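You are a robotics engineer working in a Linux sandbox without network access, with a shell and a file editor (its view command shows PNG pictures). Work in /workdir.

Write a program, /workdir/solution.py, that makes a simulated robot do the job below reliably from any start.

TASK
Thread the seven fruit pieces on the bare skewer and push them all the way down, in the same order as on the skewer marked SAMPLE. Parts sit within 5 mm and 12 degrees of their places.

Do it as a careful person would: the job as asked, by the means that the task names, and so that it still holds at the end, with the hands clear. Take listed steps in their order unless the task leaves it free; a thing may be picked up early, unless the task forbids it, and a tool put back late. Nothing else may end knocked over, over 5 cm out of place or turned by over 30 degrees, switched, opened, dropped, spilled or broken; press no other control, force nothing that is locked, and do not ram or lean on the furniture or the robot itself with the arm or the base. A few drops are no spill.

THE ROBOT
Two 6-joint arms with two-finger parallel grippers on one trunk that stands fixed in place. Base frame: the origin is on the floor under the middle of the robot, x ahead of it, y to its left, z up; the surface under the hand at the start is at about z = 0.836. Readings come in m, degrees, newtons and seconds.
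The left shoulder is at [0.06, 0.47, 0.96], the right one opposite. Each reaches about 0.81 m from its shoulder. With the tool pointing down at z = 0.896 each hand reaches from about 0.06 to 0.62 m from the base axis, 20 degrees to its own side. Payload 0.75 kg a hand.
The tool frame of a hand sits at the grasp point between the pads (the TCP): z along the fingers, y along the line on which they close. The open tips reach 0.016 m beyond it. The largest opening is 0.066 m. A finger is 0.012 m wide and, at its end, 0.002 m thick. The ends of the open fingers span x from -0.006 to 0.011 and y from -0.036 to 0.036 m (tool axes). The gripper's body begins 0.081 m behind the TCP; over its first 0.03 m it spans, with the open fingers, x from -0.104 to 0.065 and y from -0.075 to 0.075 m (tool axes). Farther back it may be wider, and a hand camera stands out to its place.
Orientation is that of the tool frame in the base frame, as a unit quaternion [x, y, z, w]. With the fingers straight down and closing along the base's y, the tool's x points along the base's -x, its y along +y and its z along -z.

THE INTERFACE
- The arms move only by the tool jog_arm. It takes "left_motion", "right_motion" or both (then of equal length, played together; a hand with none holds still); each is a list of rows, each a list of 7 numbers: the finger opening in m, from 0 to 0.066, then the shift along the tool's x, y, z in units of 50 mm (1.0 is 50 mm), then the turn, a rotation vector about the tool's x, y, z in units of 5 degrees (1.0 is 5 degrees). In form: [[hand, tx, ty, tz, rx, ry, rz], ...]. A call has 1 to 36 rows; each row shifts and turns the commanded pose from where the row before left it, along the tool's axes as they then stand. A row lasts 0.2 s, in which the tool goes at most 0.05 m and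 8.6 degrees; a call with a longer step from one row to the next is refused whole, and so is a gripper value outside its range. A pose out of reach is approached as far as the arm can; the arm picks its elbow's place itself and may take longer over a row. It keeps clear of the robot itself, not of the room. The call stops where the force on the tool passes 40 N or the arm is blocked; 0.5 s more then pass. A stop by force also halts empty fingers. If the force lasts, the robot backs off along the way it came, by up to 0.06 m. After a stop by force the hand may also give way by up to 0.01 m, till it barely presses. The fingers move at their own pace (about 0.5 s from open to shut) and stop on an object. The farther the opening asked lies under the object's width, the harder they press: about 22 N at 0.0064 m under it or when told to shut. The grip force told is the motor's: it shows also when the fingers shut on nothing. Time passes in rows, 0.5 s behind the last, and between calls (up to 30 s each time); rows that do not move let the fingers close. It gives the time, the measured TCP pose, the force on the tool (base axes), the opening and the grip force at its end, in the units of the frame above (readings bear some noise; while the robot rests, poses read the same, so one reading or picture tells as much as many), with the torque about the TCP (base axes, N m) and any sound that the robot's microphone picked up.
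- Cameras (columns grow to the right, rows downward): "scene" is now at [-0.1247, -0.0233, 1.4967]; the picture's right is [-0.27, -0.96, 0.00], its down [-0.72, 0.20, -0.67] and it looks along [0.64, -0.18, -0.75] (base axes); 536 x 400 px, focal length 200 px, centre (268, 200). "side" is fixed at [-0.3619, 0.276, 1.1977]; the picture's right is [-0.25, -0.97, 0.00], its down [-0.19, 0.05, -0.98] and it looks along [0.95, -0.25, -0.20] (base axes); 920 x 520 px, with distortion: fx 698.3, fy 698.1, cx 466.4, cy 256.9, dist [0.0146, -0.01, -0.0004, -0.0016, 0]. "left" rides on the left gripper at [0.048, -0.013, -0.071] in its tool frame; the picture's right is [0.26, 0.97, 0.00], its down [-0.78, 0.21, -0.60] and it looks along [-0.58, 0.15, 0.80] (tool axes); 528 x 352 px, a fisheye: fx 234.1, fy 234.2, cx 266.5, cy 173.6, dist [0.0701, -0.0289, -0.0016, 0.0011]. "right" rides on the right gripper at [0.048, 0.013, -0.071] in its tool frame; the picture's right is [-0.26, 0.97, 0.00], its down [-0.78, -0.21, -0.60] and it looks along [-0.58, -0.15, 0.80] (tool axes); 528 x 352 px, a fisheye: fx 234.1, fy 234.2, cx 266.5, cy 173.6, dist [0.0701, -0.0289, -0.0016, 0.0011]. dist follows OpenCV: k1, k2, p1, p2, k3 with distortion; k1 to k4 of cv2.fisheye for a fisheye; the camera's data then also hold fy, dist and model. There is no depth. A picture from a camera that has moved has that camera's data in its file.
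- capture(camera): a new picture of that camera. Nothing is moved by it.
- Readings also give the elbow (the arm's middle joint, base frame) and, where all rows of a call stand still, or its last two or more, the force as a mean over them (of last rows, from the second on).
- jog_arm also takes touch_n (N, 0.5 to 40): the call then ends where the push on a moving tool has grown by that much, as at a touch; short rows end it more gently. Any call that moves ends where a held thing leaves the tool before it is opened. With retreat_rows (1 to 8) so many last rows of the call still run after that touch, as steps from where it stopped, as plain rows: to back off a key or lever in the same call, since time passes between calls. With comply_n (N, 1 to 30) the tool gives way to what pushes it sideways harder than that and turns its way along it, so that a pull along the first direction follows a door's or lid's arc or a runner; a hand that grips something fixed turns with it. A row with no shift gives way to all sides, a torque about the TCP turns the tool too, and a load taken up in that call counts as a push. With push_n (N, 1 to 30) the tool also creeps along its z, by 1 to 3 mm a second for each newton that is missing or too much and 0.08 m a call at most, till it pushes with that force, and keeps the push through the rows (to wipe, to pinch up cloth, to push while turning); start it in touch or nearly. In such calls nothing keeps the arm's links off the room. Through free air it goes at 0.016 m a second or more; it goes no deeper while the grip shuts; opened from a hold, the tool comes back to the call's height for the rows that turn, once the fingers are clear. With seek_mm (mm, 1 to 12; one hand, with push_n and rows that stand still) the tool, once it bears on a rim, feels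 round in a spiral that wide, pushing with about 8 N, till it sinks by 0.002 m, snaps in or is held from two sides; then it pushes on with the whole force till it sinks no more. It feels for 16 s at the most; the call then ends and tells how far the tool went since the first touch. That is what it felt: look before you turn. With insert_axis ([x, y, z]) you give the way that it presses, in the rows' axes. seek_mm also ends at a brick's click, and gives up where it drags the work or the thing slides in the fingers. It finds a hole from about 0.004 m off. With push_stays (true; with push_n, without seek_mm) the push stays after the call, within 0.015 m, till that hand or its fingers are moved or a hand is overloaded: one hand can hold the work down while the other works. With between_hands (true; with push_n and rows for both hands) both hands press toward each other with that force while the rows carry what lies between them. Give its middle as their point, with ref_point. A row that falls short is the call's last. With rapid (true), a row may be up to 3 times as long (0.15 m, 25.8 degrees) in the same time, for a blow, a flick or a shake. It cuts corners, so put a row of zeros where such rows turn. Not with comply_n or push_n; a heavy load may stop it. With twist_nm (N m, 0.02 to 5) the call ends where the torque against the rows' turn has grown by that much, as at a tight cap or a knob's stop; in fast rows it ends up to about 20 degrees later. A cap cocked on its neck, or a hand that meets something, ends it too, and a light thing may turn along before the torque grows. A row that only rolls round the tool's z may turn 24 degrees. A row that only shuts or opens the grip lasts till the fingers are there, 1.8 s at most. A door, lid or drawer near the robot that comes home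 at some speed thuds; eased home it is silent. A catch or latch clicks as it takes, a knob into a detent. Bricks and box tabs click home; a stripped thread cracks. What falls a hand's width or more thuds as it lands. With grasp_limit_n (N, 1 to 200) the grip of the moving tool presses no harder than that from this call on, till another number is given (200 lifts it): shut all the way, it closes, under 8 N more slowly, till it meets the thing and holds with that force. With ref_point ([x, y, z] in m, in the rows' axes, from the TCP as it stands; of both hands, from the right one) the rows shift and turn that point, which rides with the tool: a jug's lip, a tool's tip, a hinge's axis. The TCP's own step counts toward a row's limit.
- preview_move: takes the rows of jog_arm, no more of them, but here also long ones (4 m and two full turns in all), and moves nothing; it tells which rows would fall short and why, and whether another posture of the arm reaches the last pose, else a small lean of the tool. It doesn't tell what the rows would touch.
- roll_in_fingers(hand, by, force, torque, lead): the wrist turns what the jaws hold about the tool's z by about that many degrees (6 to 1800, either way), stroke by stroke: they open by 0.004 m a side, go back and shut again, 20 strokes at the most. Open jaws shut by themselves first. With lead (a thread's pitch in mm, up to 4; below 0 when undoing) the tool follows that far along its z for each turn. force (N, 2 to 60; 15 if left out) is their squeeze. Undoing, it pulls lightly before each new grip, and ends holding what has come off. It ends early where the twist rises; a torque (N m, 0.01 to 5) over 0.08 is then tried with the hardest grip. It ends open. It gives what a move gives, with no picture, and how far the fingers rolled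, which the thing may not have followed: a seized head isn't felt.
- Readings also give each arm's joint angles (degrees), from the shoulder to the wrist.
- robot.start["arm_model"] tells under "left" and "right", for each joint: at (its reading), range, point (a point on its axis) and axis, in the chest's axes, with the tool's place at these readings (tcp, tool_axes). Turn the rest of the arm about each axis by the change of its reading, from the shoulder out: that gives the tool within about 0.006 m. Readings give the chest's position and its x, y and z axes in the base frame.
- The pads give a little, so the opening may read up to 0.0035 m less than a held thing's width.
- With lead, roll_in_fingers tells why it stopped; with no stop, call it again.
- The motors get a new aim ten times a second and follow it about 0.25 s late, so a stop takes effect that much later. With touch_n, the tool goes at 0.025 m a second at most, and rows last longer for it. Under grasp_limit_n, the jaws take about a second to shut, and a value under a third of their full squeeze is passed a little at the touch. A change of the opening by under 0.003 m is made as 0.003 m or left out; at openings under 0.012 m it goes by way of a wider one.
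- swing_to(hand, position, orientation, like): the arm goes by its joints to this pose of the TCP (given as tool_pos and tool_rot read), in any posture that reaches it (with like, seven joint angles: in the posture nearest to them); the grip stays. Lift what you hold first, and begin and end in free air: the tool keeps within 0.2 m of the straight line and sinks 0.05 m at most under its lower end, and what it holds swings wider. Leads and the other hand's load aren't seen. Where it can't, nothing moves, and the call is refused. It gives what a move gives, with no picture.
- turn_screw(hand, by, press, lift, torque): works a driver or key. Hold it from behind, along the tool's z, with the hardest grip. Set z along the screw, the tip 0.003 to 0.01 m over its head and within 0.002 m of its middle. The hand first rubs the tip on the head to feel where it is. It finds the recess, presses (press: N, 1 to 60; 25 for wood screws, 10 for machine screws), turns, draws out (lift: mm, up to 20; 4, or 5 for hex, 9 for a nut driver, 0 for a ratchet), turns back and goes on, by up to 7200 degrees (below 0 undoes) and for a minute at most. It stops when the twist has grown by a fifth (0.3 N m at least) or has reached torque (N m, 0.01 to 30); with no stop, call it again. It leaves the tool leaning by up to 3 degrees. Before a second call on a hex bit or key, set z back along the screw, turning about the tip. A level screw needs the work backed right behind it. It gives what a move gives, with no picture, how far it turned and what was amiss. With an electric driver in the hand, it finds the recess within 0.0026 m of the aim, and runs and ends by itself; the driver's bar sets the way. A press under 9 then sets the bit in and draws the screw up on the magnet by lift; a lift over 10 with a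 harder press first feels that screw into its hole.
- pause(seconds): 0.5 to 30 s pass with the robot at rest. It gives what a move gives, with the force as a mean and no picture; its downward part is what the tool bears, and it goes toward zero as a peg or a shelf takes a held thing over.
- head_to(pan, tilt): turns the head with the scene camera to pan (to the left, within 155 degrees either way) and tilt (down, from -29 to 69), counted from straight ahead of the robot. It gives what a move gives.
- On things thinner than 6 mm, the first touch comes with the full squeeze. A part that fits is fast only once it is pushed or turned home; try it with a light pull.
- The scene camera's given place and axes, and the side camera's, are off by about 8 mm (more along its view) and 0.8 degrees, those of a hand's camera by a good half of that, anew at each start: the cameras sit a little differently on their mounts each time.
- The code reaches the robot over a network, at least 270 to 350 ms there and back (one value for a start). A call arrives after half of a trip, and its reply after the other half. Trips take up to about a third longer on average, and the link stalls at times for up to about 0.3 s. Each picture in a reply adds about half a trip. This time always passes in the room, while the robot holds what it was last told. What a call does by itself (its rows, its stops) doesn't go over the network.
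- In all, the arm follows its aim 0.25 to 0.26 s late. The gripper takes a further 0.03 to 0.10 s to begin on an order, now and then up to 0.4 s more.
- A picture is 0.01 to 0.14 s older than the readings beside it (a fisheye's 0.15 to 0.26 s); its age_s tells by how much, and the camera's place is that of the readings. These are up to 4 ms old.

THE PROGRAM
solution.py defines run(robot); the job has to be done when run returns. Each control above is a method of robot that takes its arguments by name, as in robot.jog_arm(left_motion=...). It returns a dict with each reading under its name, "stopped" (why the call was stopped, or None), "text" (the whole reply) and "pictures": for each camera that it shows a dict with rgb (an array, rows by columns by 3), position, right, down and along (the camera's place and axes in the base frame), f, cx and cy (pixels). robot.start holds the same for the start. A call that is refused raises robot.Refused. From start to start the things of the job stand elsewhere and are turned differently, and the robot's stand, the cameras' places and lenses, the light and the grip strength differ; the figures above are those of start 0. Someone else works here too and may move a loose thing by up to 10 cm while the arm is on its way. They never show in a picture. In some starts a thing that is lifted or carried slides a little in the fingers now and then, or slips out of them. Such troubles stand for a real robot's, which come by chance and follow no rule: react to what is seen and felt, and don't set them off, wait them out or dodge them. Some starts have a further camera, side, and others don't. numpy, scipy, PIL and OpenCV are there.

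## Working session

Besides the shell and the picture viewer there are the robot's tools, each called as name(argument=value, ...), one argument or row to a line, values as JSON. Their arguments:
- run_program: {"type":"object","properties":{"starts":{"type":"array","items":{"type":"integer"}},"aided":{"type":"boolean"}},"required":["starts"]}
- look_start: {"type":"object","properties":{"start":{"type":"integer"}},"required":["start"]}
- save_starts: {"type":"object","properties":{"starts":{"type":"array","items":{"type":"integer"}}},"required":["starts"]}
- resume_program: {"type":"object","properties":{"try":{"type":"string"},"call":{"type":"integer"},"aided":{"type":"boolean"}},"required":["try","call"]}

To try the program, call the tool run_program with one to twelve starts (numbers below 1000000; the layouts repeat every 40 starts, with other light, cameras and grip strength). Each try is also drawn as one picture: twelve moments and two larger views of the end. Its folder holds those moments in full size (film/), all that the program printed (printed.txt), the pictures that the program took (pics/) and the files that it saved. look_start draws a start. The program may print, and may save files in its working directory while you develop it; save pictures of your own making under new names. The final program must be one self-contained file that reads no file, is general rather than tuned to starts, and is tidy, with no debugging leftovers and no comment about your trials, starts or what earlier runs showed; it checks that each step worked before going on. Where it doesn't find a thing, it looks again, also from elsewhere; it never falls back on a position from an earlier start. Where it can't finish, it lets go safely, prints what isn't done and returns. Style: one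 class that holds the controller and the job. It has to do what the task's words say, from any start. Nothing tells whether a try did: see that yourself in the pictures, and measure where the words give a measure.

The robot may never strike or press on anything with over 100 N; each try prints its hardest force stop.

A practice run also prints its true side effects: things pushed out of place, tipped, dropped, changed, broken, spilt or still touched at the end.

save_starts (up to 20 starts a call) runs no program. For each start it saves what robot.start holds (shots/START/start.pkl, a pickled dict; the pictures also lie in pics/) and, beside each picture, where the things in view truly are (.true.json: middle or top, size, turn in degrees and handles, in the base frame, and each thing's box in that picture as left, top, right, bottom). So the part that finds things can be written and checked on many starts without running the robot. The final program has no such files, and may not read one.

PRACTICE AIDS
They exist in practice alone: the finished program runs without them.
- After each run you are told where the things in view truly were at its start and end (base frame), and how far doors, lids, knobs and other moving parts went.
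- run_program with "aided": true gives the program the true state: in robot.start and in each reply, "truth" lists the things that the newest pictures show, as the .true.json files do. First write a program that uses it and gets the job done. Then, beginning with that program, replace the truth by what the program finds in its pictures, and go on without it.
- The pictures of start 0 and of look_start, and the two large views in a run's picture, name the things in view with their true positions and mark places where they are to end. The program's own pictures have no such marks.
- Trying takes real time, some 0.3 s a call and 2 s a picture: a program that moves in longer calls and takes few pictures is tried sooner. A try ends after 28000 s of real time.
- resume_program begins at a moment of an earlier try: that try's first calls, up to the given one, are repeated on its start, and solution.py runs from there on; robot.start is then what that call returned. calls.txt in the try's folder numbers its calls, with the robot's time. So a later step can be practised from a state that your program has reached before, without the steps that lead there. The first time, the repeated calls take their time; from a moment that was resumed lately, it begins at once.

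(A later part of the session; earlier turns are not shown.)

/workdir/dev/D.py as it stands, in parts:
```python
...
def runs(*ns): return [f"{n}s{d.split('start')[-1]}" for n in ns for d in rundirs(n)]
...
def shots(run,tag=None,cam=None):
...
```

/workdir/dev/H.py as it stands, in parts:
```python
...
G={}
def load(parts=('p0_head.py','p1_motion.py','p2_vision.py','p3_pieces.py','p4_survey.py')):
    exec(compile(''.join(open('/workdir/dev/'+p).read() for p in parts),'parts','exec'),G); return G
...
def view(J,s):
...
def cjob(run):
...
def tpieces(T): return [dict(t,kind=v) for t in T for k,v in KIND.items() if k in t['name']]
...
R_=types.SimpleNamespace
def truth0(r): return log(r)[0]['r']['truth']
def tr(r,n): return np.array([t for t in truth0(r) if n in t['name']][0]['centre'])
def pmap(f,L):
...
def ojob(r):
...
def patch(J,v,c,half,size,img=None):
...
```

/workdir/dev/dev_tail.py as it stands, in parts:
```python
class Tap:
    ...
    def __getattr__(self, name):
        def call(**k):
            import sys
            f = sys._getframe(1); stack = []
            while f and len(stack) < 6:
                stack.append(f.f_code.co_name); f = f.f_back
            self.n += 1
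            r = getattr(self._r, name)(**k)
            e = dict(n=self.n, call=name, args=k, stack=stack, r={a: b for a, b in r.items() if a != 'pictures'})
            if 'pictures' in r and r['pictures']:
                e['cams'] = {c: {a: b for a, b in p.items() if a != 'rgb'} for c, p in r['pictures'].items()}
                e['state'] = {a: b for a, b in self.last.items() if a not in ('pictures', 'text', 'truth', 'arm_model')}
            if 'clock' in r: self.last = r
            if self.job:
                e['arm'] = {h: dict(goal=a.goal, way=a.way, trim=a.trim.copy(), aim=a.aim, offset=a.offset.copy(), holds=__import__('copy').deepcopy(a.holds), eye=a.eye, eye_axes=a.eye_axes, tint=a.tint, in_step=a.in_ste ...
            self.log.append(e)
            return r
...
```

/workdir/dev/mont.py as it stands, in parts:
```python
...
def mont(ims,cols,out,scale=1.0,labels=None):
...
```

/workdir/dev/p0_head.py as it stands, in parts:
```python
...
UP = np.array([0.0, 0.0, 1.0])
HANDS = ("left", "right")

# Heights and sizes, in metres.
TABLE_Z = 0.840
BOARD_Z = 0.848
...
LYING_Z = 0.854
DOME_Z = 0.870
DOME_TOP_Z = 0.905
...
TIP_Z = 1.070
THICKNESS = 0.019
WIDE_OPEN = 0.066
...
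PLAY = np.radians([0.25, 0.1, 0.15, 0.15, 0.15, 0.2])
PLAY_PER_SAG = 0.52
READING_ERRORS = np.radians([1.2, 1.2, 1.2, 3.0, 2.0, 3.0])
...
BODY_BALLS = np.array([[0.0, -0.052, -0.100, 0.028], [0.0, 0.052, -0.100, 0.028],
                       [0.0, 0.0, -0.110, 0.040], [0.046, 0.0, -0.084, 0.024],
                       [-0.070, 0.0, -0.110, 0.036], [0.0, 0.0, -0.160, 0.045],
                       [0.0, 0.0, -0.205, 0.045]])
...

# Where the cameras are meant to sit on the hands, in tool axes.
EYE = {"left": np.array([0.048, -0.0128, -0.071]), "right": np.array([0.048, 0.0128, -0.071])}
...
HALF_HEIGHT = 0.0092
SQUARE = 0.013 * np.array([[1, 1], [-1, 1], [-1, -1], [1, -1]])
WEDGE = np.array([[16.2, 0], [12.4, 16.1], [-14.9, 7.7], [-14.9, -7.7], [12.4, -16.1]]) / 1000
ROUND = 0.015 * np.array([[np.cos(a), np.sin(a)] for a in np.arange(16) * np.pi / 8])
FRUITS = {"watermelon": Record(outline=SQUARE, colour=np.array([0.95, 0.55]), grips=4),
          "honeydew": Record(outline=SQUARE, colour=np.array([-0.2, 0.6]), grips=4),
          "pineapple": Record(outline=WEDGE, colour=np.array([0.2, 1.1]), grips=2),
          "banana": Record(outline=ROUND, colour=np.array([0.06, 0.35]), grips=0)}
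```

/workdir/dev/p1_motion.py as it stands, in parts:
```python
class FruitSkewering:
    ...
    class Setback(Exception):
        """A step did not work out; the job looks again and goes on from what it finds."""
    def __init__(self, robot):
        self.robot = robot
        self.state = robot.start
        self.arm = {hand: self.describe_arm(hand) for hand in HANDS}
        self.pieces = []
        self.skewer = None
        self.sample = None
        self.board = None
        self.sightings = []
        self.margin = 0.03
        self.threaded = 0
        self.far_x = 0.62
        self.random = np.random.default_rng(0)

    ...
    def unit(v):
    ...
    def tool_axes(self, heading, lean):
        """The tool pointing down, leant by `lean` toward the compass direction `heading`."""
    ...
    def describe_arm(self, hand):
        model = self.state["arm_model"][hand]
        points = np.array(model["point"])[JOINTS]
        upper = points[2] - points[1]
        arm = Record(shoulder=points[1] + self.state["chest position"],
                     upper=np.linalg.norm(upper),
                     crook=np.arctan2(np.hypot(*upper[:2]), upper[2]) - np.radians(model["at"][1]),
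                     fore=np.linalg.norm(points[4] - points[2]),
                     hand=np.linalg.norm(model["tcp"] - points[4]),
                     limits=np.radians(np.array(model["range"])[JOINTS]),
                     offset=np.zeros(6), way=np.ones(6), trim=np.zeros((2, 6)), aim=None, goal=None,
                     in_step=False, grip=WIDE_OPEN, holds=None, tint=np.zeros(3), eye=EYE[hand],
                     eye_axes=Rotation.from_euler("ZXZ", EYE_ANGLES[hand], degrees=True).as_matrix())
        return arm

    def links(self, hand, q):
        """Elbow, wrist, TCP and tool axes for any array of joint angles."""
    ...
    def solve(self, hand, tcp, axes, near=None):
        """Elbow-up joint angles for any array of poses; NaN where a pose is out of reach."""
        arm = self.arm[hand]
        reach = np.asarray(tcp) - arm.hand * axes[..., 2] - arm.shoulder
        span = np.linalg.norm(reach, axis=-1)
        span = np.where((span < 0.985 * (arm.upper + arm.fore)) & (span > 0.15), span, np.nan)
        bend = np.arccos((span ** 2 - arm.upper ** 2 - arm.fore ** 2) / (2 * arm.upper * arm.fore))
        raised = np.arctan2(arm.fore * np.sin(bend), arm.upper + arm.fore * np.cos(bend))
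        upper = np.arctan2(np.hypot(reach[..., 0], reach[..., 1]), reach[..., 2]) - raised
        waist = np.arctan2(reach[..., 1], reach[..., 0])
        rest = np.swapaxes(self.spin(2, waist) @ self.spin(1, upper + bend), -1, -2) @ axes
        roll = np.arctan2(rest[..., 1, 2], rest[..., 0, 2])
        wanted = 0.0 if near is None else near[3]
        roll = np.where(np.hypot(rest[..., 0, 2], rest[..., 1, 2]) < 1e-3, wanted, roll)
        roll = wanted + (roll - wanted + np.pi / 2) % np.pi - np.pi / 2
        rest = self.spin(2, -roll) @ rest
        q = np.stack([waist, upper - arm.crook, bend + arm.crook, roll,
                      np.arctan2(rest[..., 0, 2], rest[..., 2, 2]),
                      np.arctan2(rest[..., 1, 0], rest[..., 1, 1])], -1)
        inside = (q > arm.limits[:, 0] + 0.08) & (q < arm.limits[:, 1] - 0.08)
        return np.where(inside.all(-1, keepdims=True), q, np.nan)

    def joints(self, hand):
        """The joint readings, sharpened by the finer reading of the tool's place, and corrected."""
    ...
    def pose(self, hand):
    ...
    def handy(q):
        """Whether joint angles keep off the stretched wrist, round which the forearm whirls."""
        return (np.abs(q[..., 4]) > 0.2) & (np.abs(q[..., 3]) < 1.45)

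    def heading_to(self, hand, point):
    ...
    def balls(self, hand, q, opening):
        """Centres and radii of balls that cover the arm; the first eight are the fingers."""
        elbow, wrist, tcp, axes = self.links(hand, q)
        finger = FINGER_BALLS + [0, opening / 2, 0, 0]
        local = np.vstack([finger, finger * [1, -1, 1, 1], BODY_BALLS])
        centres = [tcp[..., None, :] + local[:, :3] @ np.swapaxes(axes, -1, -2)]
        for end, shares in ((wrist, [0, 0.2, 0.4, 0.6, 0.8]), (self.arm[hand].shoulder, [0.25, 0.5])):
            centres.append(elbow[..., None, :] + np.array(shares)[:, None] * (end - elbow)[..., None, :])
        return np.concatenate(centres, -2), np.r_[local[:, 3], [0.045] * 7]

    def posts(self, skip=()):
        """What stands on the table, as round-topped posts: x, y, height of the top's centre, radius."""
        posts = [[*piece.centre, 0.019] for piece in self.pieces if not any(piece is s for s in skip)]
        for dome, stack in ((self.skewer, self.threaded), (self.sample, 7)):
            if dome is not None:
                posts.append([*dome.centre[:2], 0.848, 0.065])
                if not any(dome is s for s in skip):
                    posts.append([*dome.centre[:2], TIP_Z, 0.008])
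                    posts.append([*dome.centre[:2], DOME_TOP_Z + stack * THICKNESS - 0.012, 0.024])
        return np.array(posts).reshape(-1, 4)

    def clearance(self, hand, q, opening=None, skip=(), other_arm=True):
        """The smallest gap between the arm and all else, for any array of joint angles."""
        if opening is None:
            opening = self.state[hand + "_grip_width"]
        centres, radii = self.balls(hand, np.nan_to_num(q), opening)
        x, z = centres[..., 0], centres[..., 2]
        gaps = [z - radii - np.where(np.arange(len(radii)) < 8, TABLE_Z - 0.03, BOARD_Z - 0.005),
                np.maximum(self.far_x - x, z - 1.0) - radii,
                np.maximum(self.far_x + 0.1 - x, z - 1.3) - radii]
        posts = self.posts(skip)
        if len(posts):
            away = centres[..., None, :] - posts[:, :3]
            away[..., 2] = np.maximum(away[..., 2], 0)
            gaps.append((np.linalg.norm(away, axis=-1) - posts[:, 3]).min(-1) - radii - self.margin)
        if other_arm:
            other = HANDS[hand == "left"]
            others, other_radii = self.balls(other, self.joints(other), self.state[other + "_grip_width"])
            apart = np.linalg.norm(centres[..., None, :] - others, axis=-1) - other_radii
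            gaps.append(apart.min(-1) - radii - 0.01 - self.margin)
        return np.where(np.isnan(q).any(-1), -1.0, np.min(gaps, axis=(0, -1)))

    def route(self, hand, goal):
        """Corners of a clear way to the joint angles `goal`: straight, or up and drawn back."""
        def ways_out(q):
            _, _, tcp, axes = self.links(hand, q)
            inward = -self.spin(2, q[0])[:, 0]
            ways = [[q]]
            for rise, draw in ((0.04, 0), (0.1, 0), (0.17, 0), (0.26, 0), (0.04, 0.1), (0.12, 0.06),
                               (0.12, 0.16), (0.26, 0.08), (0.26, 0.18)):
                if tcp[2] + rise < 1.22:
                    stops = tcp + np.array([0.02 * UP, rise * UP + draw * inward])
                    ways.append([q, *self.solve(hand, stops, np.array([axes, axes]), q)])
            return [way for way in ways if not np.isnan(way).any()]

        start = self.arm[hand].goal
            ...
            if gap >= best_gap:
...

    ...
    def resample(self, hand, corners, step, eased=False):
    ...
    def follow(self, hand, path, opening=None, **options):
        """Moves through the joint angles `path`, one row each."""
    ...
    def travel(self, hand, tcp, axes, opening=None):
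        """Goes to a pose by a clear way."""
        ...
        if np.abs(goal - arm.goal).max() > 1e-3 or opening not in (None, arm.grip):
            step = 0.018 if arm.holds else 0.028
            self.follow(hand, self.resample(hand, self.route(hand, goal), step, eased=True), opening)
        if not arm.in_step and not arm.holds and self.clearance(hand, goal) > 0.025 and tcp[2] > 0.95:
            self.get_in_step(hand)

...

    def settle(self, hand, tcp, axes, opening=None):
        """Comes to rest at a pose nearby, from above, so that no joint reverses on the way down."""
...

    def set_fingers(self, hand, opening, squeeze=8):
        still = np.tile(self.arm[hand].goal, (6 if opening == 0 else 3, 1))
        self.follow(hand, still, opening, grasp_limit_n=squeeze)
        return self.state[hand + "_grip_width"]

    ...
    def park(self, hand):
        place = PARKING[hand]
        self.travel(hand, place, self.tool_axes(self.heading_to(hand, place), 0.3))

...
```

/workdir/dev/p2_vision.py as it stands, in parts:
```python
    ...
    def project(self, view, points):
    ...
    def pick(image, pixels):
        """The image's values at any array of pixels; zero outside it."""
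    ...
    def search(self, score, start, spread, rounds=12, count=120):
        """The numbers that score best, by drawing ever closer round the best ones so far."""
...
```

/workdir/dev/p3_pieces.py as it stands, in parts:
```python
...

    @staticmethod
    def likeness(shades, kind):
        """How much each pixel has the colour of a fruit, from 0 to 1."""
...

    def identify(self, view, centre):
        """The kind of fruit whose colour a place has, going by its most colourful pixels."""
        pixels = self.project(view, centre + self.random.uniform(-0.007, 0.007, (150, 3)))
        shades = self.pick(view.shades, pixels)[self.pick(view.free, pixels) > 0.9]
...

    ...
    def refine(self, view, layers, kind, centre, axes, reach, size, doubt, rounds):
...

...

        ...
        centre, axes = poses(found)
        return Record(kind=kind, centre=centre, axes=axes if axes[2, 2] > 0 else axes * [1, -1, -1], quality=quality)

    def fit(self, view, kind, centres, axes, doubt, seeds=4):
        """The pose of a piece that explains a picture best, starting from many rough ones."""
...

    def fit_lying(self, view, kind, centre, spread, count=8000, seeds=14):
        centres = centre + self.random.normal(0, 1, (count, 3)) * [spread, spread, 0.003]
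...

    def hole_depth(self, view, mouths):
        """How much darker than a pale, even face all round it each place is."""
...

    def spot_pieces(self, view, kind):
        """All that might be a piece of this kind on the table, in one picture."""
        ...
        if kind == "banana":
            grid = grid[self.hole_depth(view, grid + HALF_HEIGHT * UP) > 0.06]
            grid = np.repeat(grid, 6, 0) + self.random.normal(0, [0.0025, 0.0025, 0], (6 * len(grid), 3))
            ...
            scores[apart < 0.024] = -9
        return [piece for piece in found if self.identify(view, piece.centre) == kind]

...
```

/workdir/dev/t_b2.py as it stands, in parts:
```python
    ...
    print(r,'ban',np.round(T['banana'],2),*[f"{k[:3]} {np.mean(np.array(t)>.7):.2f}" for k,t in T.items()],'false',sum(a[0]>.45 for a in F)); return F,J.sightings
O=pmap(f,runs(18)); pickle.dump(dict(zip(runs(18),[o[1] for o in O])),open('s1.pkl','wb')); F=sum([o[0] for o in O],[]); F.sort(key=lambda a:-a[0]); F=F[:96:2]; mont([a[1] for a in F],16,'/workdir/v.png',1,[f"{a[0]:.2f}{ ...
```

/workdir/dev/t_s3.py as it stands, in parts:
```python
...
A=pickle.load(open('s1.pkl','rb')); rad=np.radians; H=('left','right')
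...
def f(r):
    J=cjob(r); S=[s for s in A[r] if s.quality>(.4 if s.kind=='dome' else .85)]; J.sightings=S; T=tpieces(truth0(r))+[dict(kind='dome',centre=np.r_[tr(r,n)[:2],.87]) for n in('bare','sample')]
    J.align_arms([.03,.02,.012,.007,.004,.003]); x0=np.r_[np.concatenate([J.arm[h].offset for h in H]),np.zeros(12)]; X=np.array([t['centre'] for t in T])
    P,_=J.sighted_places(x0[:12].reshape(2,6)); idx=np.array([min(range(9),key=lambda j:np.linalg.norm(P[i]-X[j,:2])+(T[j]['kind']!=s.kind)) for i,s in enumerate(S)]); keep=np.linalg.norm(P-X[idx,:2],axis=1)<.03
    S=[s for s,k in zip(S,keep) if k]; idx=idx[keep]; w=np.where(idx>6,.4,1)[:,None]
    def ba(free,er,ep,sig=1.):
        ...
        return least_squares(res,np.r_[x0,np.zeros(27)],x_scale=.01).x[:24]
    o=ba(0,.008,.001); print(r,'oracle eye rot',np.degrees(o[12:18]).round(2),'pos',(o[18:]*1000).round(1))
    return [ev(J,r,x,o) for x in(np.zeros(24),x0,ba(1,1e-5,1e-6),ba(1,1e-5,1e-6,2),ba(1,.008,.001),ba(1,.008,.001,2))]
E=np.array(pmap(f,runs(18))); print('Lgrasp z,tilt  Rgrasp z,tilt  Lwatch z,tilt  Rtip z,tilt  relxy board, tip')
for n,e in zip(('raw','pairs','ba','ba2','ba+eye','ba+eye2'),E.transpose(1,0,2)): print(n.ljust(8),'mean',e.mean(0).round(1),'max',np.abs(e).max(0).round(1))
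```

```bash
cd /workdir/dev && cat > p4_survey.py <<'E'

    # ------------------------------------------------------------------ the survey

    def note_sighting(self, view, thing):
        """Keeps the direction in which a thing was seen, in tool axes."""
        self.sightings.append(Record(hand=view.hand, reading=view.reading, kind=thing.kind,
                                     ray=self.unit(thing.centre - view.origin) @ view.tool,
                                     weight=max(thing.quality - LEAST_QUALITY[thing.kind], 0.001)))

    def sight_lines(self, offsets):
        """Where the sightings start and which way they run, given the errors of the joint readings."""
        eyes, rays = np.zeros((2, len(self.sightings), 3))
        for hand, offset in offsets.items():
            own = [i for i, seen in enumerate(self.sightings) if seen.hand == hand]
            tcp, tool = self.links(hand, np.reshape([self.sightings[i].reading for i in own], (-1, 6)) + offset)[2:]
            eyes[own] = tcp + tool @ self.arm[hand].eye
            rays[own] = np.einsum("pij,pj->pi", tool, np.reshape([self.sightings[i].ray for i in own], (-1, 3)))
        return eyes, rays

    def triangulate(self, offsets, partners):
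        """For each sighting: where it meets its partners, by how much it misses, and how high that is."""
        eyes, rays = self.sight_lines(offsets)
        heights = np.array([DOME_Z if seen.kind == "dome" else LYING_Z for seen in self.sightings])
        blur = SIGHTING_ERROR * (heights - eyes[:, 2]) / rays[:, 2]
        across = (np.eye(3) - rays[:, :, None] * rays[:, None]) / blur[:, None, None]
        normal = across @ across
        matrix = np.tensordot(partners, normal, 1) + np.outer(UP, UP) / HEIGHT_ERROR ** 2
        pull = np.tensordot(partners, normal @ eyes[..., None], 1) + np.outer(heights, UP)[..., None] / HEIGHT_ERROR ** 2
        centres = np.linalg.solve(matrix, pull)[..., 0]
        return centres, np.einsum("pij,pj->pi", across, centres - eyes), (centres[:, 2] - heights) / HEIGHT_ERROR

    def align_arms(self):
        """Finds the errors of the joint readings, so that all sightings of a thing agree."""
        kinds = np.array([seen.kind for seen in self.sightings])
        trust = np.minimum([3 * seen.weight for seen in self.sightings], 1) * np.where(kinds == "dome", 0.3, 1)
        found = np.concatenate([self.arm[hand].offset for hand in HANDS])
        prior = np.tile(READING_ERRORS, 2) ** -2.0

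        def split(values):
            return dict(zip(HANDS, values.reshape(2, 6)))

        def misses(values):
            _, aside, high = self.triangulate(split(values), partners)
            return (np.c_[aside, high / np.sqrt(partners.sum(1))] * np.sqrt(np.diag(partners))[:, None]).ravel()

        partners = np.diag(trust)
        for tolerance in np.geomspace(0.03 if self.margin else 0.008, 0.005, 14):
            eyes, rays = self.sight_lines(split(found))
            centres = self.triangulate(split(found), partners)[0]
            apart = np.linalg.norm(np.cross(centres[:, None] - eyes, rays), axis=-1)
            partners = (kinds[:, None] == kinds) * trust / (1 + (apart / tolerance) ** 4) + 1e-6 * np.eye(len(kinds))
            miss = misses(found)
            slope = np.array([misses(found + step) - miss for step in 1e-4 * np.eye(12)]) / 1e-4
            found = found - np.linalg.solve(slope @ slope.T + np.diag(prior), slope @ miss + prior * found)
        for hand, offset in split(found).items():
            self.arm[hand].goal = self.arm[hand].goal + offset - self.arm[hand].offset
            self.arm[hand].offset = offset
        for seen, centre in zip(self.sightings, self.triangulate(split(found), partners)[0]):
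            seen.centre = centre

    def gather(self, sightings, kind, radius):
        """The things of a kind that these sightings agree on, the surest first."""
        left, things = [seen for seen in sightings if seen.kind == kind], []
        while left:
            centres, weights = np.array([seen.centre for seen in left]), np.array([seen.weight for seen in left])
            apart = np.linalg.norm(centres[:, None] - centres, axis=-1)
            best = ((apart < radius) @ weights).argmax()
            share = (apart[best] < radius) * weights
            things.append(Record(kind=kind, centre=share @ centres / share.sum(), quality=share.sum(), tries=0))
            left = [seen for seen, gap in zip(left, apart[best]) if gap > 2 * radius]
        return things
E
python3 - <<'E'
s=open('p0_head.py').read()
s+='''
# How far sightings are trusted: the quality that chance gives, and their errors in radians and metres.
LEAST_QUALITY = {"dome": 0.25, "banana": 0.35, "watermelon": 0.65, "honeydew": 0.65, "pineapple": 0.65}
SIGHTING_ERROR = 0.007
HEIGHT_ERROR = 0.004
'''
open('p0_head.py','w').write(s.replace('grips=0)}\n\n\n','grips=0)}\n'))
s=open('t_s3.py').read()
s=s.replace("J.align_arms([.03,.02,.012,.007,.004,.003]);","""J.sightings=A[r]
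    for s in A[r]: s.ray=J.unit(s.ray); s.weight=max(s.quality-G['LEAST_QUALITY'][s.kind],.001)
    J.sightings=[s for s in A[r] if s.weight>.02]; t0=time.time(); J.align_arms(); out=f'{r} {time.time()-t0:.1f}s {len(J.sightings)}'
    for k in [*G['FRUITS'],'dome']:
        out+=f' |{k[:3]} '
        for t in J.gather(J.sightings,k,.012)[:sum(p['kind']==k for p in T)+1]:
            e=min((t.centre-p['centre'] for p in T if p['kind']==k),key=np.linalg.norm); out+=f"{t.quality:.1f}"+(f"({np.linalg.norm(e[:2])*1000:.0f},{e[2]*1000:.0f}) " if np.linalg.norm(e)<.02 else 'X ')
    print(out)
   """).replace("P,_=J.sighted_places(x0[:12].reshape(2,6));","P=np.array([s.centre[:2] for s in S]);").replace("print(r,'oracle eye rot'","0 and print(r,'oracle eye rot'").replace(",ba(1,1e-5,1e-6),",",").replace(",ba(1,.008,.001),ba(1,.008,.001,2)","").replace("'pairs','ba','ba2'","'new','ba2'")
open('t_s3.py','w').write(s)
E
tail -12 p0_head.py; python3 t_s3.py
```

```text
SQUARE = 0.013 * np.array([[1, 1], [-1, 1], [-1, -1], [1, -1]])
WEDGE = np.array([[16.2, 0], [12.4, 16.1], [-14.9, 7.7], [-14.9, -7.7], [12.4, -16.1]]) / 1000
ROUND = 0.015 * np.array([[np.cos(a), np.sin(a)] for a in np.arange(16) * np.pi / 8])
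FRUITS = {"watermelon": Record(outline=SQUARE, colour=np.array([0.95, 0.55]), grips=4),
          "honeydew": Record(outline=SQUARE, colour=np.array([-0.2, 0.6]), grips=4),
          "pineapple": Record(outline=WEDGE, colour=np.array([0.2, 1.1]), grips=2),
          "banana": Record(outline=ROUND, colour=np.array([0.06, 0.35]), grips=0)}

# How far sightings are trusted: the quality that chance gives, and their errors in radians and metres.
LEAST_QUALITY = {"dome": 0.25, "banana": 0.35, "watermelon": 0.65, "honeydew": 0.65, "pineapple": 0.65}
SIGHTING_ERROR = 0.007
HEIGHT_ERROR = 0.004
18s19 0.1s 123 |wat 10.4(4,2) 7.8(3,1)  |hon 2.1(3,1) 0.1X  |pin 1.7(2,2) 1.7(1,-0) 1.4(3,1) 0.2X  |ban 1.3(2,-0) 0.8X  |dom 4.0(1,1) 0.9(0,1) 
18s25 0.1s 194 |wat 21.5(2,-1) 7.9(2,-0)  |hon 10.4(2,-0)  |pin 3.7(3,0) 3.7(4,0) 3.0(3,-1) 0.5X  |ban 6.1(3,-1) 0.8X  |dom 5.9(3,-1) 2.1(2,-1) 
18s32 0.1s 127 |wat 7.8(2,2)  |hon 0.9(2,-1)  |pin 2.4(1,2) 0.9(2,1) 0.5X 0.3X  |ban 1.7X 1.1X  |dom 2.3(3,1) 0.8(2,0) 
18s5 0.1s 177 |wat 15.7(7,0) 6.0(7,1) 0.2X  |hon 11.1(6,-0) 0.3X  |pin 4.5(6,1) 3.2(7,1) 3.1(5,1) 0.5X  |ban 6.7(7,-0) 0.7X  |dom 6.0(6,-0) 1.9(5,-0) 
18s18 0.1s 161 |wat 9.8(5,1) 8.3(6,1) 0.1X  |hon 6.4(5,0) 0.1X  |pin 5.6(6,-1) 5.0(4,1) 3.0(4,2) 0.5X  |ban 2.2(6,3) 1.2X  |dom 5.1(6,0) 1.6(7,0) 
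18s29 0.1s 176 |wat 14.2(4,-1) 7.2(5,-0) 0.0X  |hon 6.2(4,0) 0.2X  |pin 6.8(6,-0) 4.5(6,0) 2.6(5,0) 0.7X  |ban 4.1(5,-1) 1.1X  |dom 5.2(5,-0) 2.1(5,-0) 
18s38 0.1s 149 |wat 6.1(10,0) 4.7(8,0)  |hon 2.8(9,-1)  |pin 4.9(11,-2) 1.7(11,1) 1.4(8,-2) 0.3X  |ban 2.6(10,-0) 1.6X  |dom 2.9(12,-0) 0.8(14,-0) 
18s7 0.1s 162 |wat 13.4(1,2) 11.1(0,2)  |hon 4.1(0,3) 0.2X  |pin 3.6(2,3) 2.9(3,2) 1.4(2,2) 0.3X  |ban 2.5X 1.4(2,3)  |dom 4.2(2,1) 1.4(5,-0) 
Lgrasp z,tilt  Rgrasp z,tilt  Lwatch z,tilt  Rtip z,tilt  relxy board, tip
raw      mean [ 1.   2.6  1.1  2.6  1.5  3.4  0.9  2.9 10.   4.4] max [ 3.5  4.6 10.6  6.2  6.6  5.9  8.8  6.8 15.3  7.7]
new      mean [0.9 0.2 1.2 0.3 1.3 0.2 0.7 0.4 2.  2.6] max [2.6 0.3 3.7 0.7 3.7 0.3 2.7 0.8 4.6 7.6]
ba2      mean [0.7 0.2 0.6 0.3 0.9 0.3 0.2 0.4 2.  2.6] max [2.6 0.4 2.5 0.6 3.2 0.5 2.  0.7 3.8 5. ]
```

```bash
cd /workdir/dev && python3 - <<'E'
s=open('p4_survey.py').read()
a=s.index('        partners = np.diag(trust)\n'); b=s.index('            miss = misses(found)')
s=s[:a]+'''        for tolerance in np.geomspace(0.03 if self.margin else 0.008, 0.006, 14):
            eyes, rays = self.sight_lines(split(found))
            partners = np.eye(len(kinds))
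            for _ in range(2):
                centres = self.triangulate(split(found), partners)[0]
                apart = np.linalg.norm(np.cross(centres[:, None] - eyes, rays), axis=-1)
                partners = (kinds[:, None] == kinds) * trust / (1 + (apart / tolerance) ** 4)
'''+s[b:]
open('p4_survey.py','w').write(s)
E
python3 t_s3.py | grep -E "18s32|new"; cat > t_b3.py <<'E'
from H import *
A=pickle.load(open('s1.pkl','rb')); ims=[];lab=[]
for r in('18s32','18s7','18s38','18s19'):
    J=cjob(r)
    for s in A[r]: s.ray=J.unit(s.ray); s.weight=max(s.quality-G['LEAST_QUALITY'][s.kind],.001)
    J.sightings=[s for s in A[r] if s.weight>.02]; J.align_arms(); V=[view(J,s) for s in shots(r)]
    for t in J.gather(J.sightings,'banana',.012)[:4]:
        W=sorted([v for v in V if J.pick(v.free,J.project(v,t.centre))>.9],key=lambda v:np.linalg.norm(v.origin-t.centre))[:4]
        for v in (W*4)[:4]: ims.append(patch(J,v,t.centre,.035,96)[0]); lab.append(f"{t.quality:.1f}")
mont(ims,16,'/workdir/v.png',1,lab)
E
python3 t_b3.py
```

```text
18s32 0.1s 127 |wat 5.9(4,1) 1.9(4,-0)  |hon 0.9(4,-1)  |pin 2.4(2,2) 0.9(1,1) 0.3X 0.3(2,5)  |ban 0.8X 0.8(2,0)  |dom 2.3(1,1) 0.8(2,0) 
new      mean [1.1 0.2 1.3 0.3 1.6 0.3 0.8 0.3 1.8 2.7] max [2.7 0.3 3.7 0.7 3.7 0.4 2.7 0.7 3.6 6.2]
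```

View /workdir/v.png

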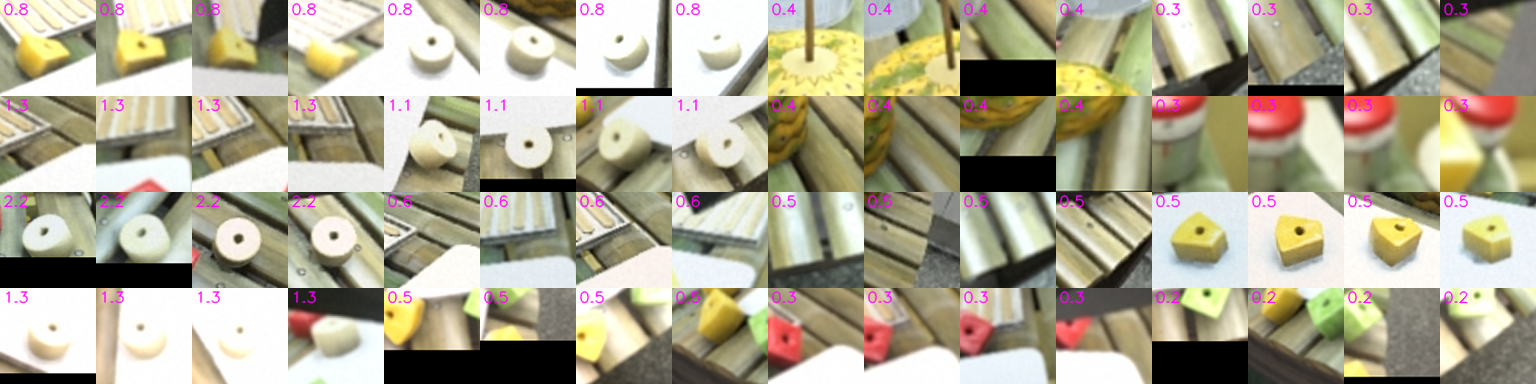

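```bash
cd /workdir/dev && cat > t_b4.py <<'E'
from H import *
def f(r):
    J=ojob(r); J.margin=0; J.far_x=tr(r,'board')[0]+.16; J.skewer=R_(centre=tr(r,'bare')); J.sample=R_(centre=tr(r,'sample')); b=[np.array(t['centre']) for t in tpieces(truth0(r)) if t['kind']=='banana'][0]; O=[]
    for s in shots(r):
        v=view(J,s); L95=np.percentile(v.shades[...,0][v.free>0],97)
        for p in J.spot_pieces(v,'banana'):
            m=p.centre+p.axes[:,2]*.0092*np.sign((v.origin-p.centre)@p.axes[:,2]); hd=J.hole_depth(v,m+J.random.normal(0,.0012,(30,3))).max()
            ring=J.pick(v.shades,J.project(v,m+.6*np.c_[G['ROUND'],np.zeros(16)]@p.axes.T))
            O.append((np.linalg.norm(np.cross(b-v.origin,J.unit(p.centre-v.origin)))<.008,p.quality,hd,np.median(ring[:,0])-L95,ring[:,0].std(),np.median(ring[:,0])))
    return O
O=np.array(sum(pmap(f,runs(18)),[])); O=O[O[:,1]>.35]
for t in(1,0): A=O[O[:,0]==t]; print(len(A)); print(np.percentile(A[:,1:],[3,10,25,50,75,90,97],axis=0).T.round(2))
for hd,dl,sd in((.05,-.4,.1),(.1,-.35,.08),(.05,-.3,.06),(0.02,-.3,.1)):
    k=(O[:,2]>hd)&(O[:,3]>dl)&(O[:,4]<sd); print(hd,dl,sd,(k&(O[:,0]==1)).sum(),(k&(O[:,0]==0)).sum())
E
python3 t_b4.py
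```

```text
63
[[ 0.37  0.48  0.61  0.73  0.83  0.94  1.01]
 [-0.    0.21  0.39  0.6   0.82  1.03  1.28]
 [-0.63 -0.13 -0.09 -0.06 -0.04 -0.01 -0.  ]
 [ 0.    0.    0.01  0.01  0.01  0.04  0.16]
 [ 4.92  5.32  5.43  5.49  5.51  5.54  5.57]]
406
[[ 0.36  0.37  0.4   0.45  0.52  0.6   0.69]
 [-0.2  -0.04  0.    0.06  0.19  0.34  0.71]
 [-0.98 -0.88 -0.73 -0.6  -0.49 -0.39 -0.21]
 [ 0.03  0.05  0.09  0.17  0.28  0.37  0.48]
 [ 4.58  4.65  4.81  4.95  5.05  5.16  5.33]]
0.05 -0.4 0.1 57 15
0.1 -0.35 0.08 56 10
0.05 -0.3 0.06 57 8
0.02 -0.3 0.1 57 12
```

```bash
cd /workdir/dev && python3 - <<'E'
s=open('p3_pieces.py').read()
def rep(a,b):
    global s
    assert a in s,a
    s=s.replace(a,b,1)
rep("def identify(self, view, centre):","def identify(self, view, centre, spread=0.007):")
rep("centre + self.random.uniform(-0.007, 0.007, (150, 3))","centre + spread * self.random.uniform(-1, 1, (150, 3))")
a=s.index('    def hole_depth'); b=s.index('    def spot_pieces')
s=s[:a]+'''    def hole_depth(self, view, mouths, axes, shade):
        """How much darker each place is than an even face round it that is within `shade` of white."""
        ring = 0.58 * np.c_[ROUND, 0 * ROUND[:, 0]][::2] @ axes.T
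        ring = self.pick(view.shades[..., 0], self.project(view, mouths[:, None] + ring))
        darkest = self.pick(cv2.erode(view.shades[..., 0], np.ones((2, 2))), self.project(view, mouths))
        white = np.percentile(view.shades[view.free > 0, 0], 97)
        return (ring.min(1) > white - shade) * (ring.min(1) - darkest - 0.5 * np.ptp(ring, axis=1))

    def genuine(self, view, piece):
        """Whether a fit has its kind's colour; a banana, being so plain, also has to show its hole."""
        if self.identify(view, piece.centre) != piece.kind:
            return False
        hole = piece.axes[:, 2]
        mouth = piece.centre + HALF_HEIGHT * hole * np.sign(hole @ (view.origin - piece.centre))
        mouths = mouth + self.random.normal(0, 0.0012, (30, 3))
        return piece.kind != "banana" or self.hole_depth(view, mouths, piece.axes, 0.4).max() > 0.04

'''+s[b:]
rep("self.hole_depth(view, grid + HALF_HEIGHT * UP) > 0.06]","self.hole_depth(view, grid + HALF_HEIGHT * UP, np.eye(3), 0.5) > 0.05]")
rep("if self.identify(view, piece.centre) == kind]","if self.genuine(view, piece)]")
open('p3_pieces.py','w').write(s)
s=open('p0_head.py').read()
rep('"banana": 0.35','"banana": 0.25')
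open('p0_head.py','w').write(s)
s=open('p4_survey.py').read()
s+='''
    def read_stack(self, views, dome):
        """For each of the seven places on a skewer, the share of glances that see each kind there."""
        votes = np.zeros((COUNT, len(FRUITS)))
        for view in views:
            toward = view.origin - np.r_[dome.centre[:2], DOME_TOP_Z + 0.07]
            if toward[2] < 0.9 * np.hypot(*toward[:2]) < 0.36:
                for place, glance in np.ndindex(COUNT, 12):
                    spot = np.r_[dome.centre[:2], DOME_TOP_Z + (place + 0.5) * THICKNESS]
                    spot += 0.015 * self.unit(toward * [1, 1, 0]) + self.random.normal(0, 0.002, 3)
                    kind = self.identify(view, spot, np.array([0.005, 0.005, 0.002]))
                    votes[place] += [kind == name for name in FRUITS]
        return votes / np.maximum(votes.sum(1, keepdims=True), 6)
'''
open('p4_survey.py','w').write(s)
s=open('p0_head.py').read()
rep('HANDS = ("left", "right")\n','HANDS = ("left", "right")\nCOUNT = 7\n')
open('p0_head.py','w').write(s)
E
python3 t_b2.py | cut -c1-120; cat > t_r.py <<'E'
from H import *
A=pickle.load(open('s1.pkl','rb')); ims=[]; K=list(G['FRUITS'])
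for r in runs(18):
    J=cjob(r); J.sightings=[s for s in A[r] if s.weight>.02]; J.align_arms(); V=[view(J,s) for s in shots(r)]; D=sorted(J.gather(J.sightings,'dome',.02)[:2],key=lambda d:d.centre[1])
    b=[t for t in tpieces(truth0(r)) if t['kind']=='banana'][0]['centre']; print(r,'ban',*[f"{t.quality:.1f}{'' if np.linalg.norm(t.centre-b)<.02 else 'X'}" for t in J.gather(J.sightings,'banana',.012)[:3]],end=' ')
    for d in D:
        v=J.read_stack(V,d); print(*[K[i][0]+f"{x*100:.0f}" for i,x in zip(v.argmax(1),v.max(1))],end=' | ')
    print()
    for v in V:
        if v.shot['tag'] in('sample','watch'):
            im,M=patch(J,v,np.r_[D[0].centre[:2],.97],.09,200); t=J.unit((v.origin-D[0].centre)*[1,1,0])
            for k in range(7): cv2.circle(im,tuple((M@np.r_[J.project(v,np.r_[D[0].centre[:2],.9145+.019*k]+.015*t),1]).round().astype(int)),1,(0,0,255),-1)
            ims.append(im[:,52:148])
mont(ims,16,'/workdir/v.png')
E
python3 t_r.py
```

```text
18s19 ban [0.66 0.28 0.36 0.46] wat 1.00 hon 0.80 pin 0.64 ban 0.00 false 96
18s25 ban [0.83 0.87 0.82 0.99 0.81 0.8  0.79] wat 0.80 hon 0.44 pin 0.85 ban 1.00 false 110
18s32 ban [0.38 0.47 0.   0.   0.34 0.49 0.64 0.37 0.   0.49] wat 1.00 hon 0.17 pin 0.79 ban 0.00 false 100
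18s5 ban [0.59 1.02 0.73 0.   0.94 1.06 0.81 0.   0.96] wat 1.00 hon 0.83 pin 0.75 ban 0.67 false 90
18s18 ban [0.88 0.92 0.93] wat 0.88 hon 0.83 pin 0.88 ban 1.00 false 119
18s29 ban [0.86 0.73 0.85 0.83] wat 0.75 hon 1.00 pin 0.82 ban 1.00 false 101
18s38 ban [0.7  0.68 0.   0.76 0.87] wat 1.00 hon 0.67 pin 0.60 ban 0.60 false 109
18s7 ban [0.   0.   0.45 0.6  0.65] wat 0.82 hon 1.00 pin 0.86 ban 0.00 false 101
18s18 ban 2.0 0.9X 0.5X p100 w98 b81 p99 h62 w100 p100 | b53 p55 b89 b100 b96 b98 b96 | 
18s19 ban 2.4 0.6X 0.3X p100 w100 b96 p97 h85 w100 p100 | b71 b64 b100 b100 b93 b83 b82 | 
18s25 ban 5.9 0.4X 0.1X p100 w100 b95 p100 h83 w100 p100 | b63 b56 b79 b99 b98 b95 b88 | 
18s29 ban 4.7 0.5X 0.2X p100 w98 b91 p100 h85 w100 p100 | b52 p59 b93 b78 b100 b100 b100 | 
18s32 ban 1.8 1.1X 0.7X p100 w100 b100 p100 h75 w100 p100 | b74 b59 b91 b99 b95 b97 b91 | 
18s38 ban 2.7 0.6X 0.3X p100 w98 b97 p100 h92 w100 p100 | b87 b65 b99 b100 b95 b100 b100 | 
18s5 ban 8.7 0.2X 0.1X p100 w100 b97 p100 h88 w100 p100 | b80 b66 b99 b99 b96 b94 b82 | 
18s7 ban 1.3 0.8X 0.3X p100 w98 b88 p100 h67 w100 p100 | b62 b58 b89 b100 b98 b100 b88 | 
```

View /workdir/v.png

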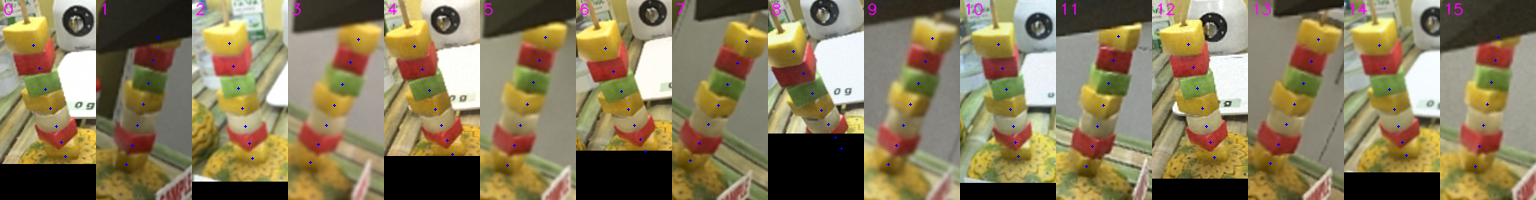

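```bash
cd /workdir/dev && python3 - <<'E'
s=open('p1_motion.py').read()
def rep(a,b):
    global s
    assert a in s,a
    s=s.replace(a,b,1)
rep('''        self.pieces = []
        self.skewer = None
        self.sample = None
        self.board = None
        self.sightings = []
        self.margin = 0.03
        self.threaded = 0
        self.far_x = 0.62
''','''        self.skewer = self.sample = self.board = self.order = None
        self.pieces, self.decoys, self.sightings = [], [], []
        self.margin = 0.03
        self.far_x = 0.75
        self.threaded = 0
        self.unpushed = None
''')
rep('''        return (np.abs(q[..., 4]) > 0.2) & (np.abs(q[..., 3]) < 1.45)''','''        pitch, roll = np.abs(q[..., 4]), np.abs(q[..., 3])
        return (pitch > 0.2) & (roll < 1.45)''')
rep('''        """Centres and radii of balls that cover the arm; the first eight are the fingers."""''','''        """Centres and radii of balls that cover the arm; the first nine are the fingers and their load."""''')
rep('''        local = np.vstack([finger, finger * [1, -1, 1, 1], BODY_BALLS])''','''        held = self.arm[hand].holds
        load = np.r_[held.centre, 0.018] if held else finger[0]
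        local = np.vstack([finger, finger * [1, -1, 1, 1], load, BODY_BALLS])''')
a=s.index('    def posts('); b=s.index('    def route(')
s=s[:a]+'''    def posts(self, skip=()):
        """What stands on the table, as round-topped posts: x, y, height of the top's centre, radius."""
        posts = [[*piece.centre, 0.019] for piece in self.pieces if not any(piece is s for s in skip)]
        for dome in (self.skewer, self.sample):
            if dome is not None:
                posts.append([*dome.centre[:2], 0.848, 0.065])
                if not any(dome is s for s in skip):
                    posts.append([*dome.centre[:2], TIP_Z, 0.008])
                    posts.append([*dome.centre[:2], dome.filled_to - 0.012, 0.024])
        return np.array(posts).reshape(-1, 4)

    def clearance(self, hand, q, opening=None, skip=(), alone=False, low=False):
        """The smallest gap between the arm and all else, for any array of joint angles."""
        if opening is None:
            opening = self.state[hand + "_grip_width"]
        centres, radii = self.balls(hand, np.nan_to_num(q), opening)
        x, z = centres[..., 0], centres[..., 2]
        gaps = [z - radii - BOARD_Z + np.where(np.arange(len(radii)) < 9, low, 0.005),
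                np.maximum(self.far_x - x, z - 1.0) - radii,
                np.maximum(self.far_x + 0.1 - x, z - 1.3) - radii]
        for *top, radius in self.posts(skip):
            away = centres - top
            away[..., 2] = np.maximum(away[..., 2], 0)
            gaps.append(np.linalg.norm(away, axis=-1) - radius - radii - self.margin)
        if not alone:
            other = OTHER[hand]
            others, other_radii = self.balls(other, self.joints(other), self.state[other + "_grip_width"])
            apart = np.linalg.norm(centres[..., None, :] - others, axis=-1) - other_radii
            gaps.append(apart.min(-1) - radii - 0.01 - self.margin)
        return np.where(np.isnan(q).any(-1), -1.0, np.min(gaps, axis=(0, -1)))

'''+s[b:]
rep("if not arm.in_step and not arm.holds and self.clearance(hand, goal) > 0.025 and tcp[2] > 0.95:","if not arm.in_step and self.clearance(hand, goal) > 0.025 and tcp[2] > 0.95:")
rep("            step = 0.018 if arm.holds else 0.028","            step = 0.018 if arm.holds else 0.03")
a=s.index('    def settle('); b=s.index('    def set_fingers')
s=s[:a]+'''    def settle(self, hand, tcp, axes, within, opening=None):
        """Comes to rest at a pose nearby, from above, so that no joint reverses on the way down."""
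        arm, aim = self.arm[hand], tcp
        for _ in range(5):
            goal, above, below = self.solve(hand, aim + np.outer([0, 0.012, -0.02], UP), axes[None], arm.goal)
            if np.isnan([goal, above, below]).any():
                raise self.Setback(f"out of the {hand} arm's reach")
            way = np.where(np.abs(below - goal) > 0.002, np.sign(below - goal), [1, -1, 1, 1, -1, 1])
            run_up = way * np.maximum(np.abs(above - goal), 0.012)
            there = self.resample(hand, np.array([arm.goal, goal - run_up]), 0.015)
            self.follow(hand, np.vstack([there, goal - np.outer([1, 1, 0.5, 0], run_up)]), opening)
            miss = tcp - self.pose(hand)[0]
            if np.linalg.norm(miss * [1, 1, 0.5]) < within:
                break
            aim = aim + 0.9 * miss

'''+s[b:]
rep('''        self.travel(hand, place, self.tool_axes(self.heading_to(hand, place), 0.3))''','''        self.travel(hand, place, self.tool_axes(self.heading_to(hand, place), 0.3), WIDE_OPEN)''')
rep("way=np.ones(6), trim=np.zeros((2, 6)), aim=None","way=np.ones(6), aim=None")
rep('''        arm = self.arm[hand]
        friction = way * (PLAY + PLAY_PER_SAG * np.abs(sag)) + np.where(way > 0, arm.trim[1], arm.trim[0])
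        return sag + friction - arm.offset''','''        return sag + way * (PLAY + PLAY_PER_SAG * np.abs(sag)) - self.arm[hand].offset''')
rep("def set_fingers(self, hand, opening, squeeze=8):","def set_fingers(self, hand, opening):")
rep("grasp_limit_n=squeeze","grasp_limit_n=SQUEEZE")
open('p1_motion.py','w').write(s)

s=open('p0_head.py').read()
rep('COUNT = 7\n','OTHER = {"left": "right", "right": "left"}\nCOUNT = 7\n')
rep('''# Where the cameras are meant''','''# Where a piece's middle belongs in the fingers, and the corner of the fingertips that pushes.
HOLD_POINT = np.array([0.003, 0.0, 0.0125])
PUSH_POINT = np.array([0.0079, 0.0, 0.0150])
PUSH_LEAN = np.radians(62)
PUSH_OPENING = 0.015
SQUEEZE = 8

# Views of the table. First from above the skewers: x, y, heading and lean. Then aimed at places
# round the board's middle: x, y, heading off the arm's own line, lean and distance.
HIGH_VIEWS = [(0.30, -0.28, 0.0, 0.07), (0.37, -0.22, 0.0, 0.26), (0.35, -0.09, 0.44, 0.28), (0.29, -0.08, 0.0, 0.1)]
TABLE_VIEWS = {"right": [(-0.07, -0.10, 0.0, 0.35, 0.27), (0.06, -0.10, -0.44, 0.58, 0.25),
                         (-0.02, 0.0, 0.44, 0.7, 0.27), (-0.07, -0.14, -0.6, 0.73, 0.22)],
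               "left": [(-0.07, 0.08, 0.0, 0.21, 0.27), (0.06, 0.08, 0.44, 0.44, 0.25),
                        (0.07, -0.04, -0.26, 0.66, 0.24), (-0.07, -0.06, 0.44, 0.38, 0.27),
                        (-0.02, 0.06, -0.6, 0.6, 0.25), (0.0, -0.14, 0.0, 0.52, 0.27)]}

# Where the cameras are meant''')
a=s.index('FRUITS = {'); b=s.index('# How far sightings')
s=s[:a]+'''FRUITS = {"watermelon": Record(outline=SQUARE, colour=np.array([0.95, 0.55]), width=0.026, grips=4),
          "honeydew": Record(outline=SQUARE, colour=np.array([-0.2, 0.6]), width=0.026, grips=4),
          "pineapple": Record(outline=WEDGE, colour=np.array([0.2, 1.1]), width=0.031, grips=2),
          "banana": Record(outline=ROUND, colour=np.array([0.06, 0.35]), width=0.030, grips=72)}

'''+s[b:]
open('p0_head.py','w').write(s)

s=open('p3_pieces.py').read()
rep('''    def fit_lying(self''','''    def fit_near(self, view, kind, centre, axes, shift, turn):
        """Fits a piece whose pose is known to within about `shift` and `turn`."""
        def doubt(centres, tried):
            angles = np.maximum(3 - np.einsum("pij,ij->p", tried, axes), 0)
            return 0.012 * (np.square((centres - centre) / shift).sum(1) + angles / turn ** 2)

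        turns = Rotation.from_rotvec(self.random.normal(0, 0.6 * turn, (2500, 3))).as_matrix()
        return self.fit(view, kind, centre + self.random.normal(0, 0.6 * shift, (2500, 3)), turns @ axes, doubt, 5)

    def fit_lying(self''')
rep('''        return Record(kind=kind, centre=centre, axes=axes if axes[2, 2] > 0 else axes * [1, -1, -1], quality=quality)''','''        return Record(kind=kind, centre=centre, axes=axes, quality=quality)''')
rep('''    @staticmethod
    def whiteness''','''    def find_shaft(self, view, low, reach):
        """The plane through the camera and the skewer's bare part above `low`: its normal, and how sure."""
        foot = self.skewer.centre * [1, 1, 0]
        across = self.unit(np.cross(UP, foot - view.origin))
        heights = np.linspace(low, TIP_Z - 0.012, 60)
        seen = self.pick(view.free, self.project(view, foot + np.outer(heights, UP))) > 0.9
        if seen.sum() < 8:
            return across, 0.0
        heights = np.linspace(heights[seen].min(), heights[seen].max(), 45)
        layers = np.dstack([view.shades, view.free])
        bar = np.array([-0.0031, -0.001, 0.001, 0.0031])

        def score(trials):
            sides = trials[:, :1] + trials[:, 1:] * (heights - heights.mean())
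            spots = foot + (sides[..., None] + bar)[..., None] * across + np.outer(heights, UP)[:, None]
            values = self.pick(layers, self.project(view, spots))
            steps = np.sqrt(np.square(values[:, :, [1, 2], :3] - values[:, :, [0, 3], :3]) @ [1, 6, 2])
            steps = np.sqrt((steps / (steps + 0.2)).prod(-1))
            wood = np.exp(-0.5 * np.square((values[:, :, 1:3, 1:3].mean(2) - WOOD) / [0.09, 0.22]).sum(-1))
            free = values[..., 3].min(-1)
            return (free * steps * (0.2 + 0.8 * wood)).sum(1) / np.maximum(free.sum(1), 30) - 8 * trials[:, 1] ** 2

        trials = np.mgrid[-reach:reach:0.0005, -0.04:0.041:0.01].reshape(2, -1).T
        (side, tilt), quality = self.search(score, trials[score(trials).argmax()], [0.0004, 0.008], 6, 60)
        normal = self.unit(np.cross(UP + tilt * across, foot + side * across + heights.mean() * UP - view.origin))
        return normal, quality

    @staticmethod
    def whiteness''')
open('p3_pieces.py','w').write(s)
s=open('p0_head.py').read()
rep('''
# How far sightings''','''WOOD = np.array([0.2, 0.55])

# How far sightings''')
open('p0_head.py','w').write(s)
s=open('dev_tail.py').read()
rep(" trim=a.trim.copy(),","")
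open('dev_tail.py','w').write(s)
E
cat > t_sk.py <<'E'
from H import *
UP=np.array([0,0,1.]); ims=[]
for r in runs(18):
    J=ojob(r); k=tr(r,'bare'); out=r
    for s in shots(r):
        if s['tag'] not in('bare','watch'): continue
        v=view(J,s); J.skewer=R_(centre=k+[.004,-.006,0]); n,q=J.find_shaft(v,.95,.025); e=[n@(np.r_[k[:2],z]-v.origin)*1000 for z in(.96,1.07)]; out+=f" | {s['cam'][0]} q{q:.2f} e {e[0]:.1f} {e[1]:.1f} false"
        ac=J.unit(np.cross(UP,k-v.origin))
        for d in(-.07,-.04,.04,.07): J.skewer=R_(centre=k+d*ac); out+=f" {J.find_shaft(v,.95,.025)[1]:.2f}"
    print(out)
E
python3 t_sk.py
```

```text
18s18 | r q0.29 e -0.5 -0.6 false 0.07 0.09 0.10 0.12 | l q0.35 e 1.0 1.0 false 0.23 0.16 0.16 0.13
18s19 | r q0.20 e 0.4 0.6 false 0.13 0.13 0.11 0.11 | l q0.23 e -1.2 -0.2 false 0.23 0.23 0.06 0.11
18s25 | r q0.42 e -0.4 -0.4 false 0.10 0.09 0.13 0.10 | l q0.30 e -0.9 -0.7 false 0.22 0.21 0.14 0.14
18s29 | r q0.41 e -0.8 -1.0 false 0.15 0.12 0.18 0.08 | l q0.36 e -1.8 -2.0 false 0.22 0.22 0.09 0.17
18s32 | r q0.30 e -1.3 -0.6 false 0.09 0.08 0.09 0.09 | l q0.22 e -0.1 -0.0 false 0.24 0.19 0.12 0.12
18s38 | r q0.19 e 0.5 0.2 false 0.11 0.12 0.10 0.11 | l q0.27 e -0.9 -0.3 false 0.24 0.09 0.11 0.13
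18s5 | r q0.35 e 0.4 0.2 false 0.15 0.12 0.09 0.07 | l q0.34 e -1.5 -1.6 false 0.22 0.21 0.17 0.17
18s7 | r q0.31 e 0.4 0.4 false 0.11 0.09 0.08 0.06 | l q0.30 e 0.7 1.0 false 0.20 0.20 0.15 0.14
```

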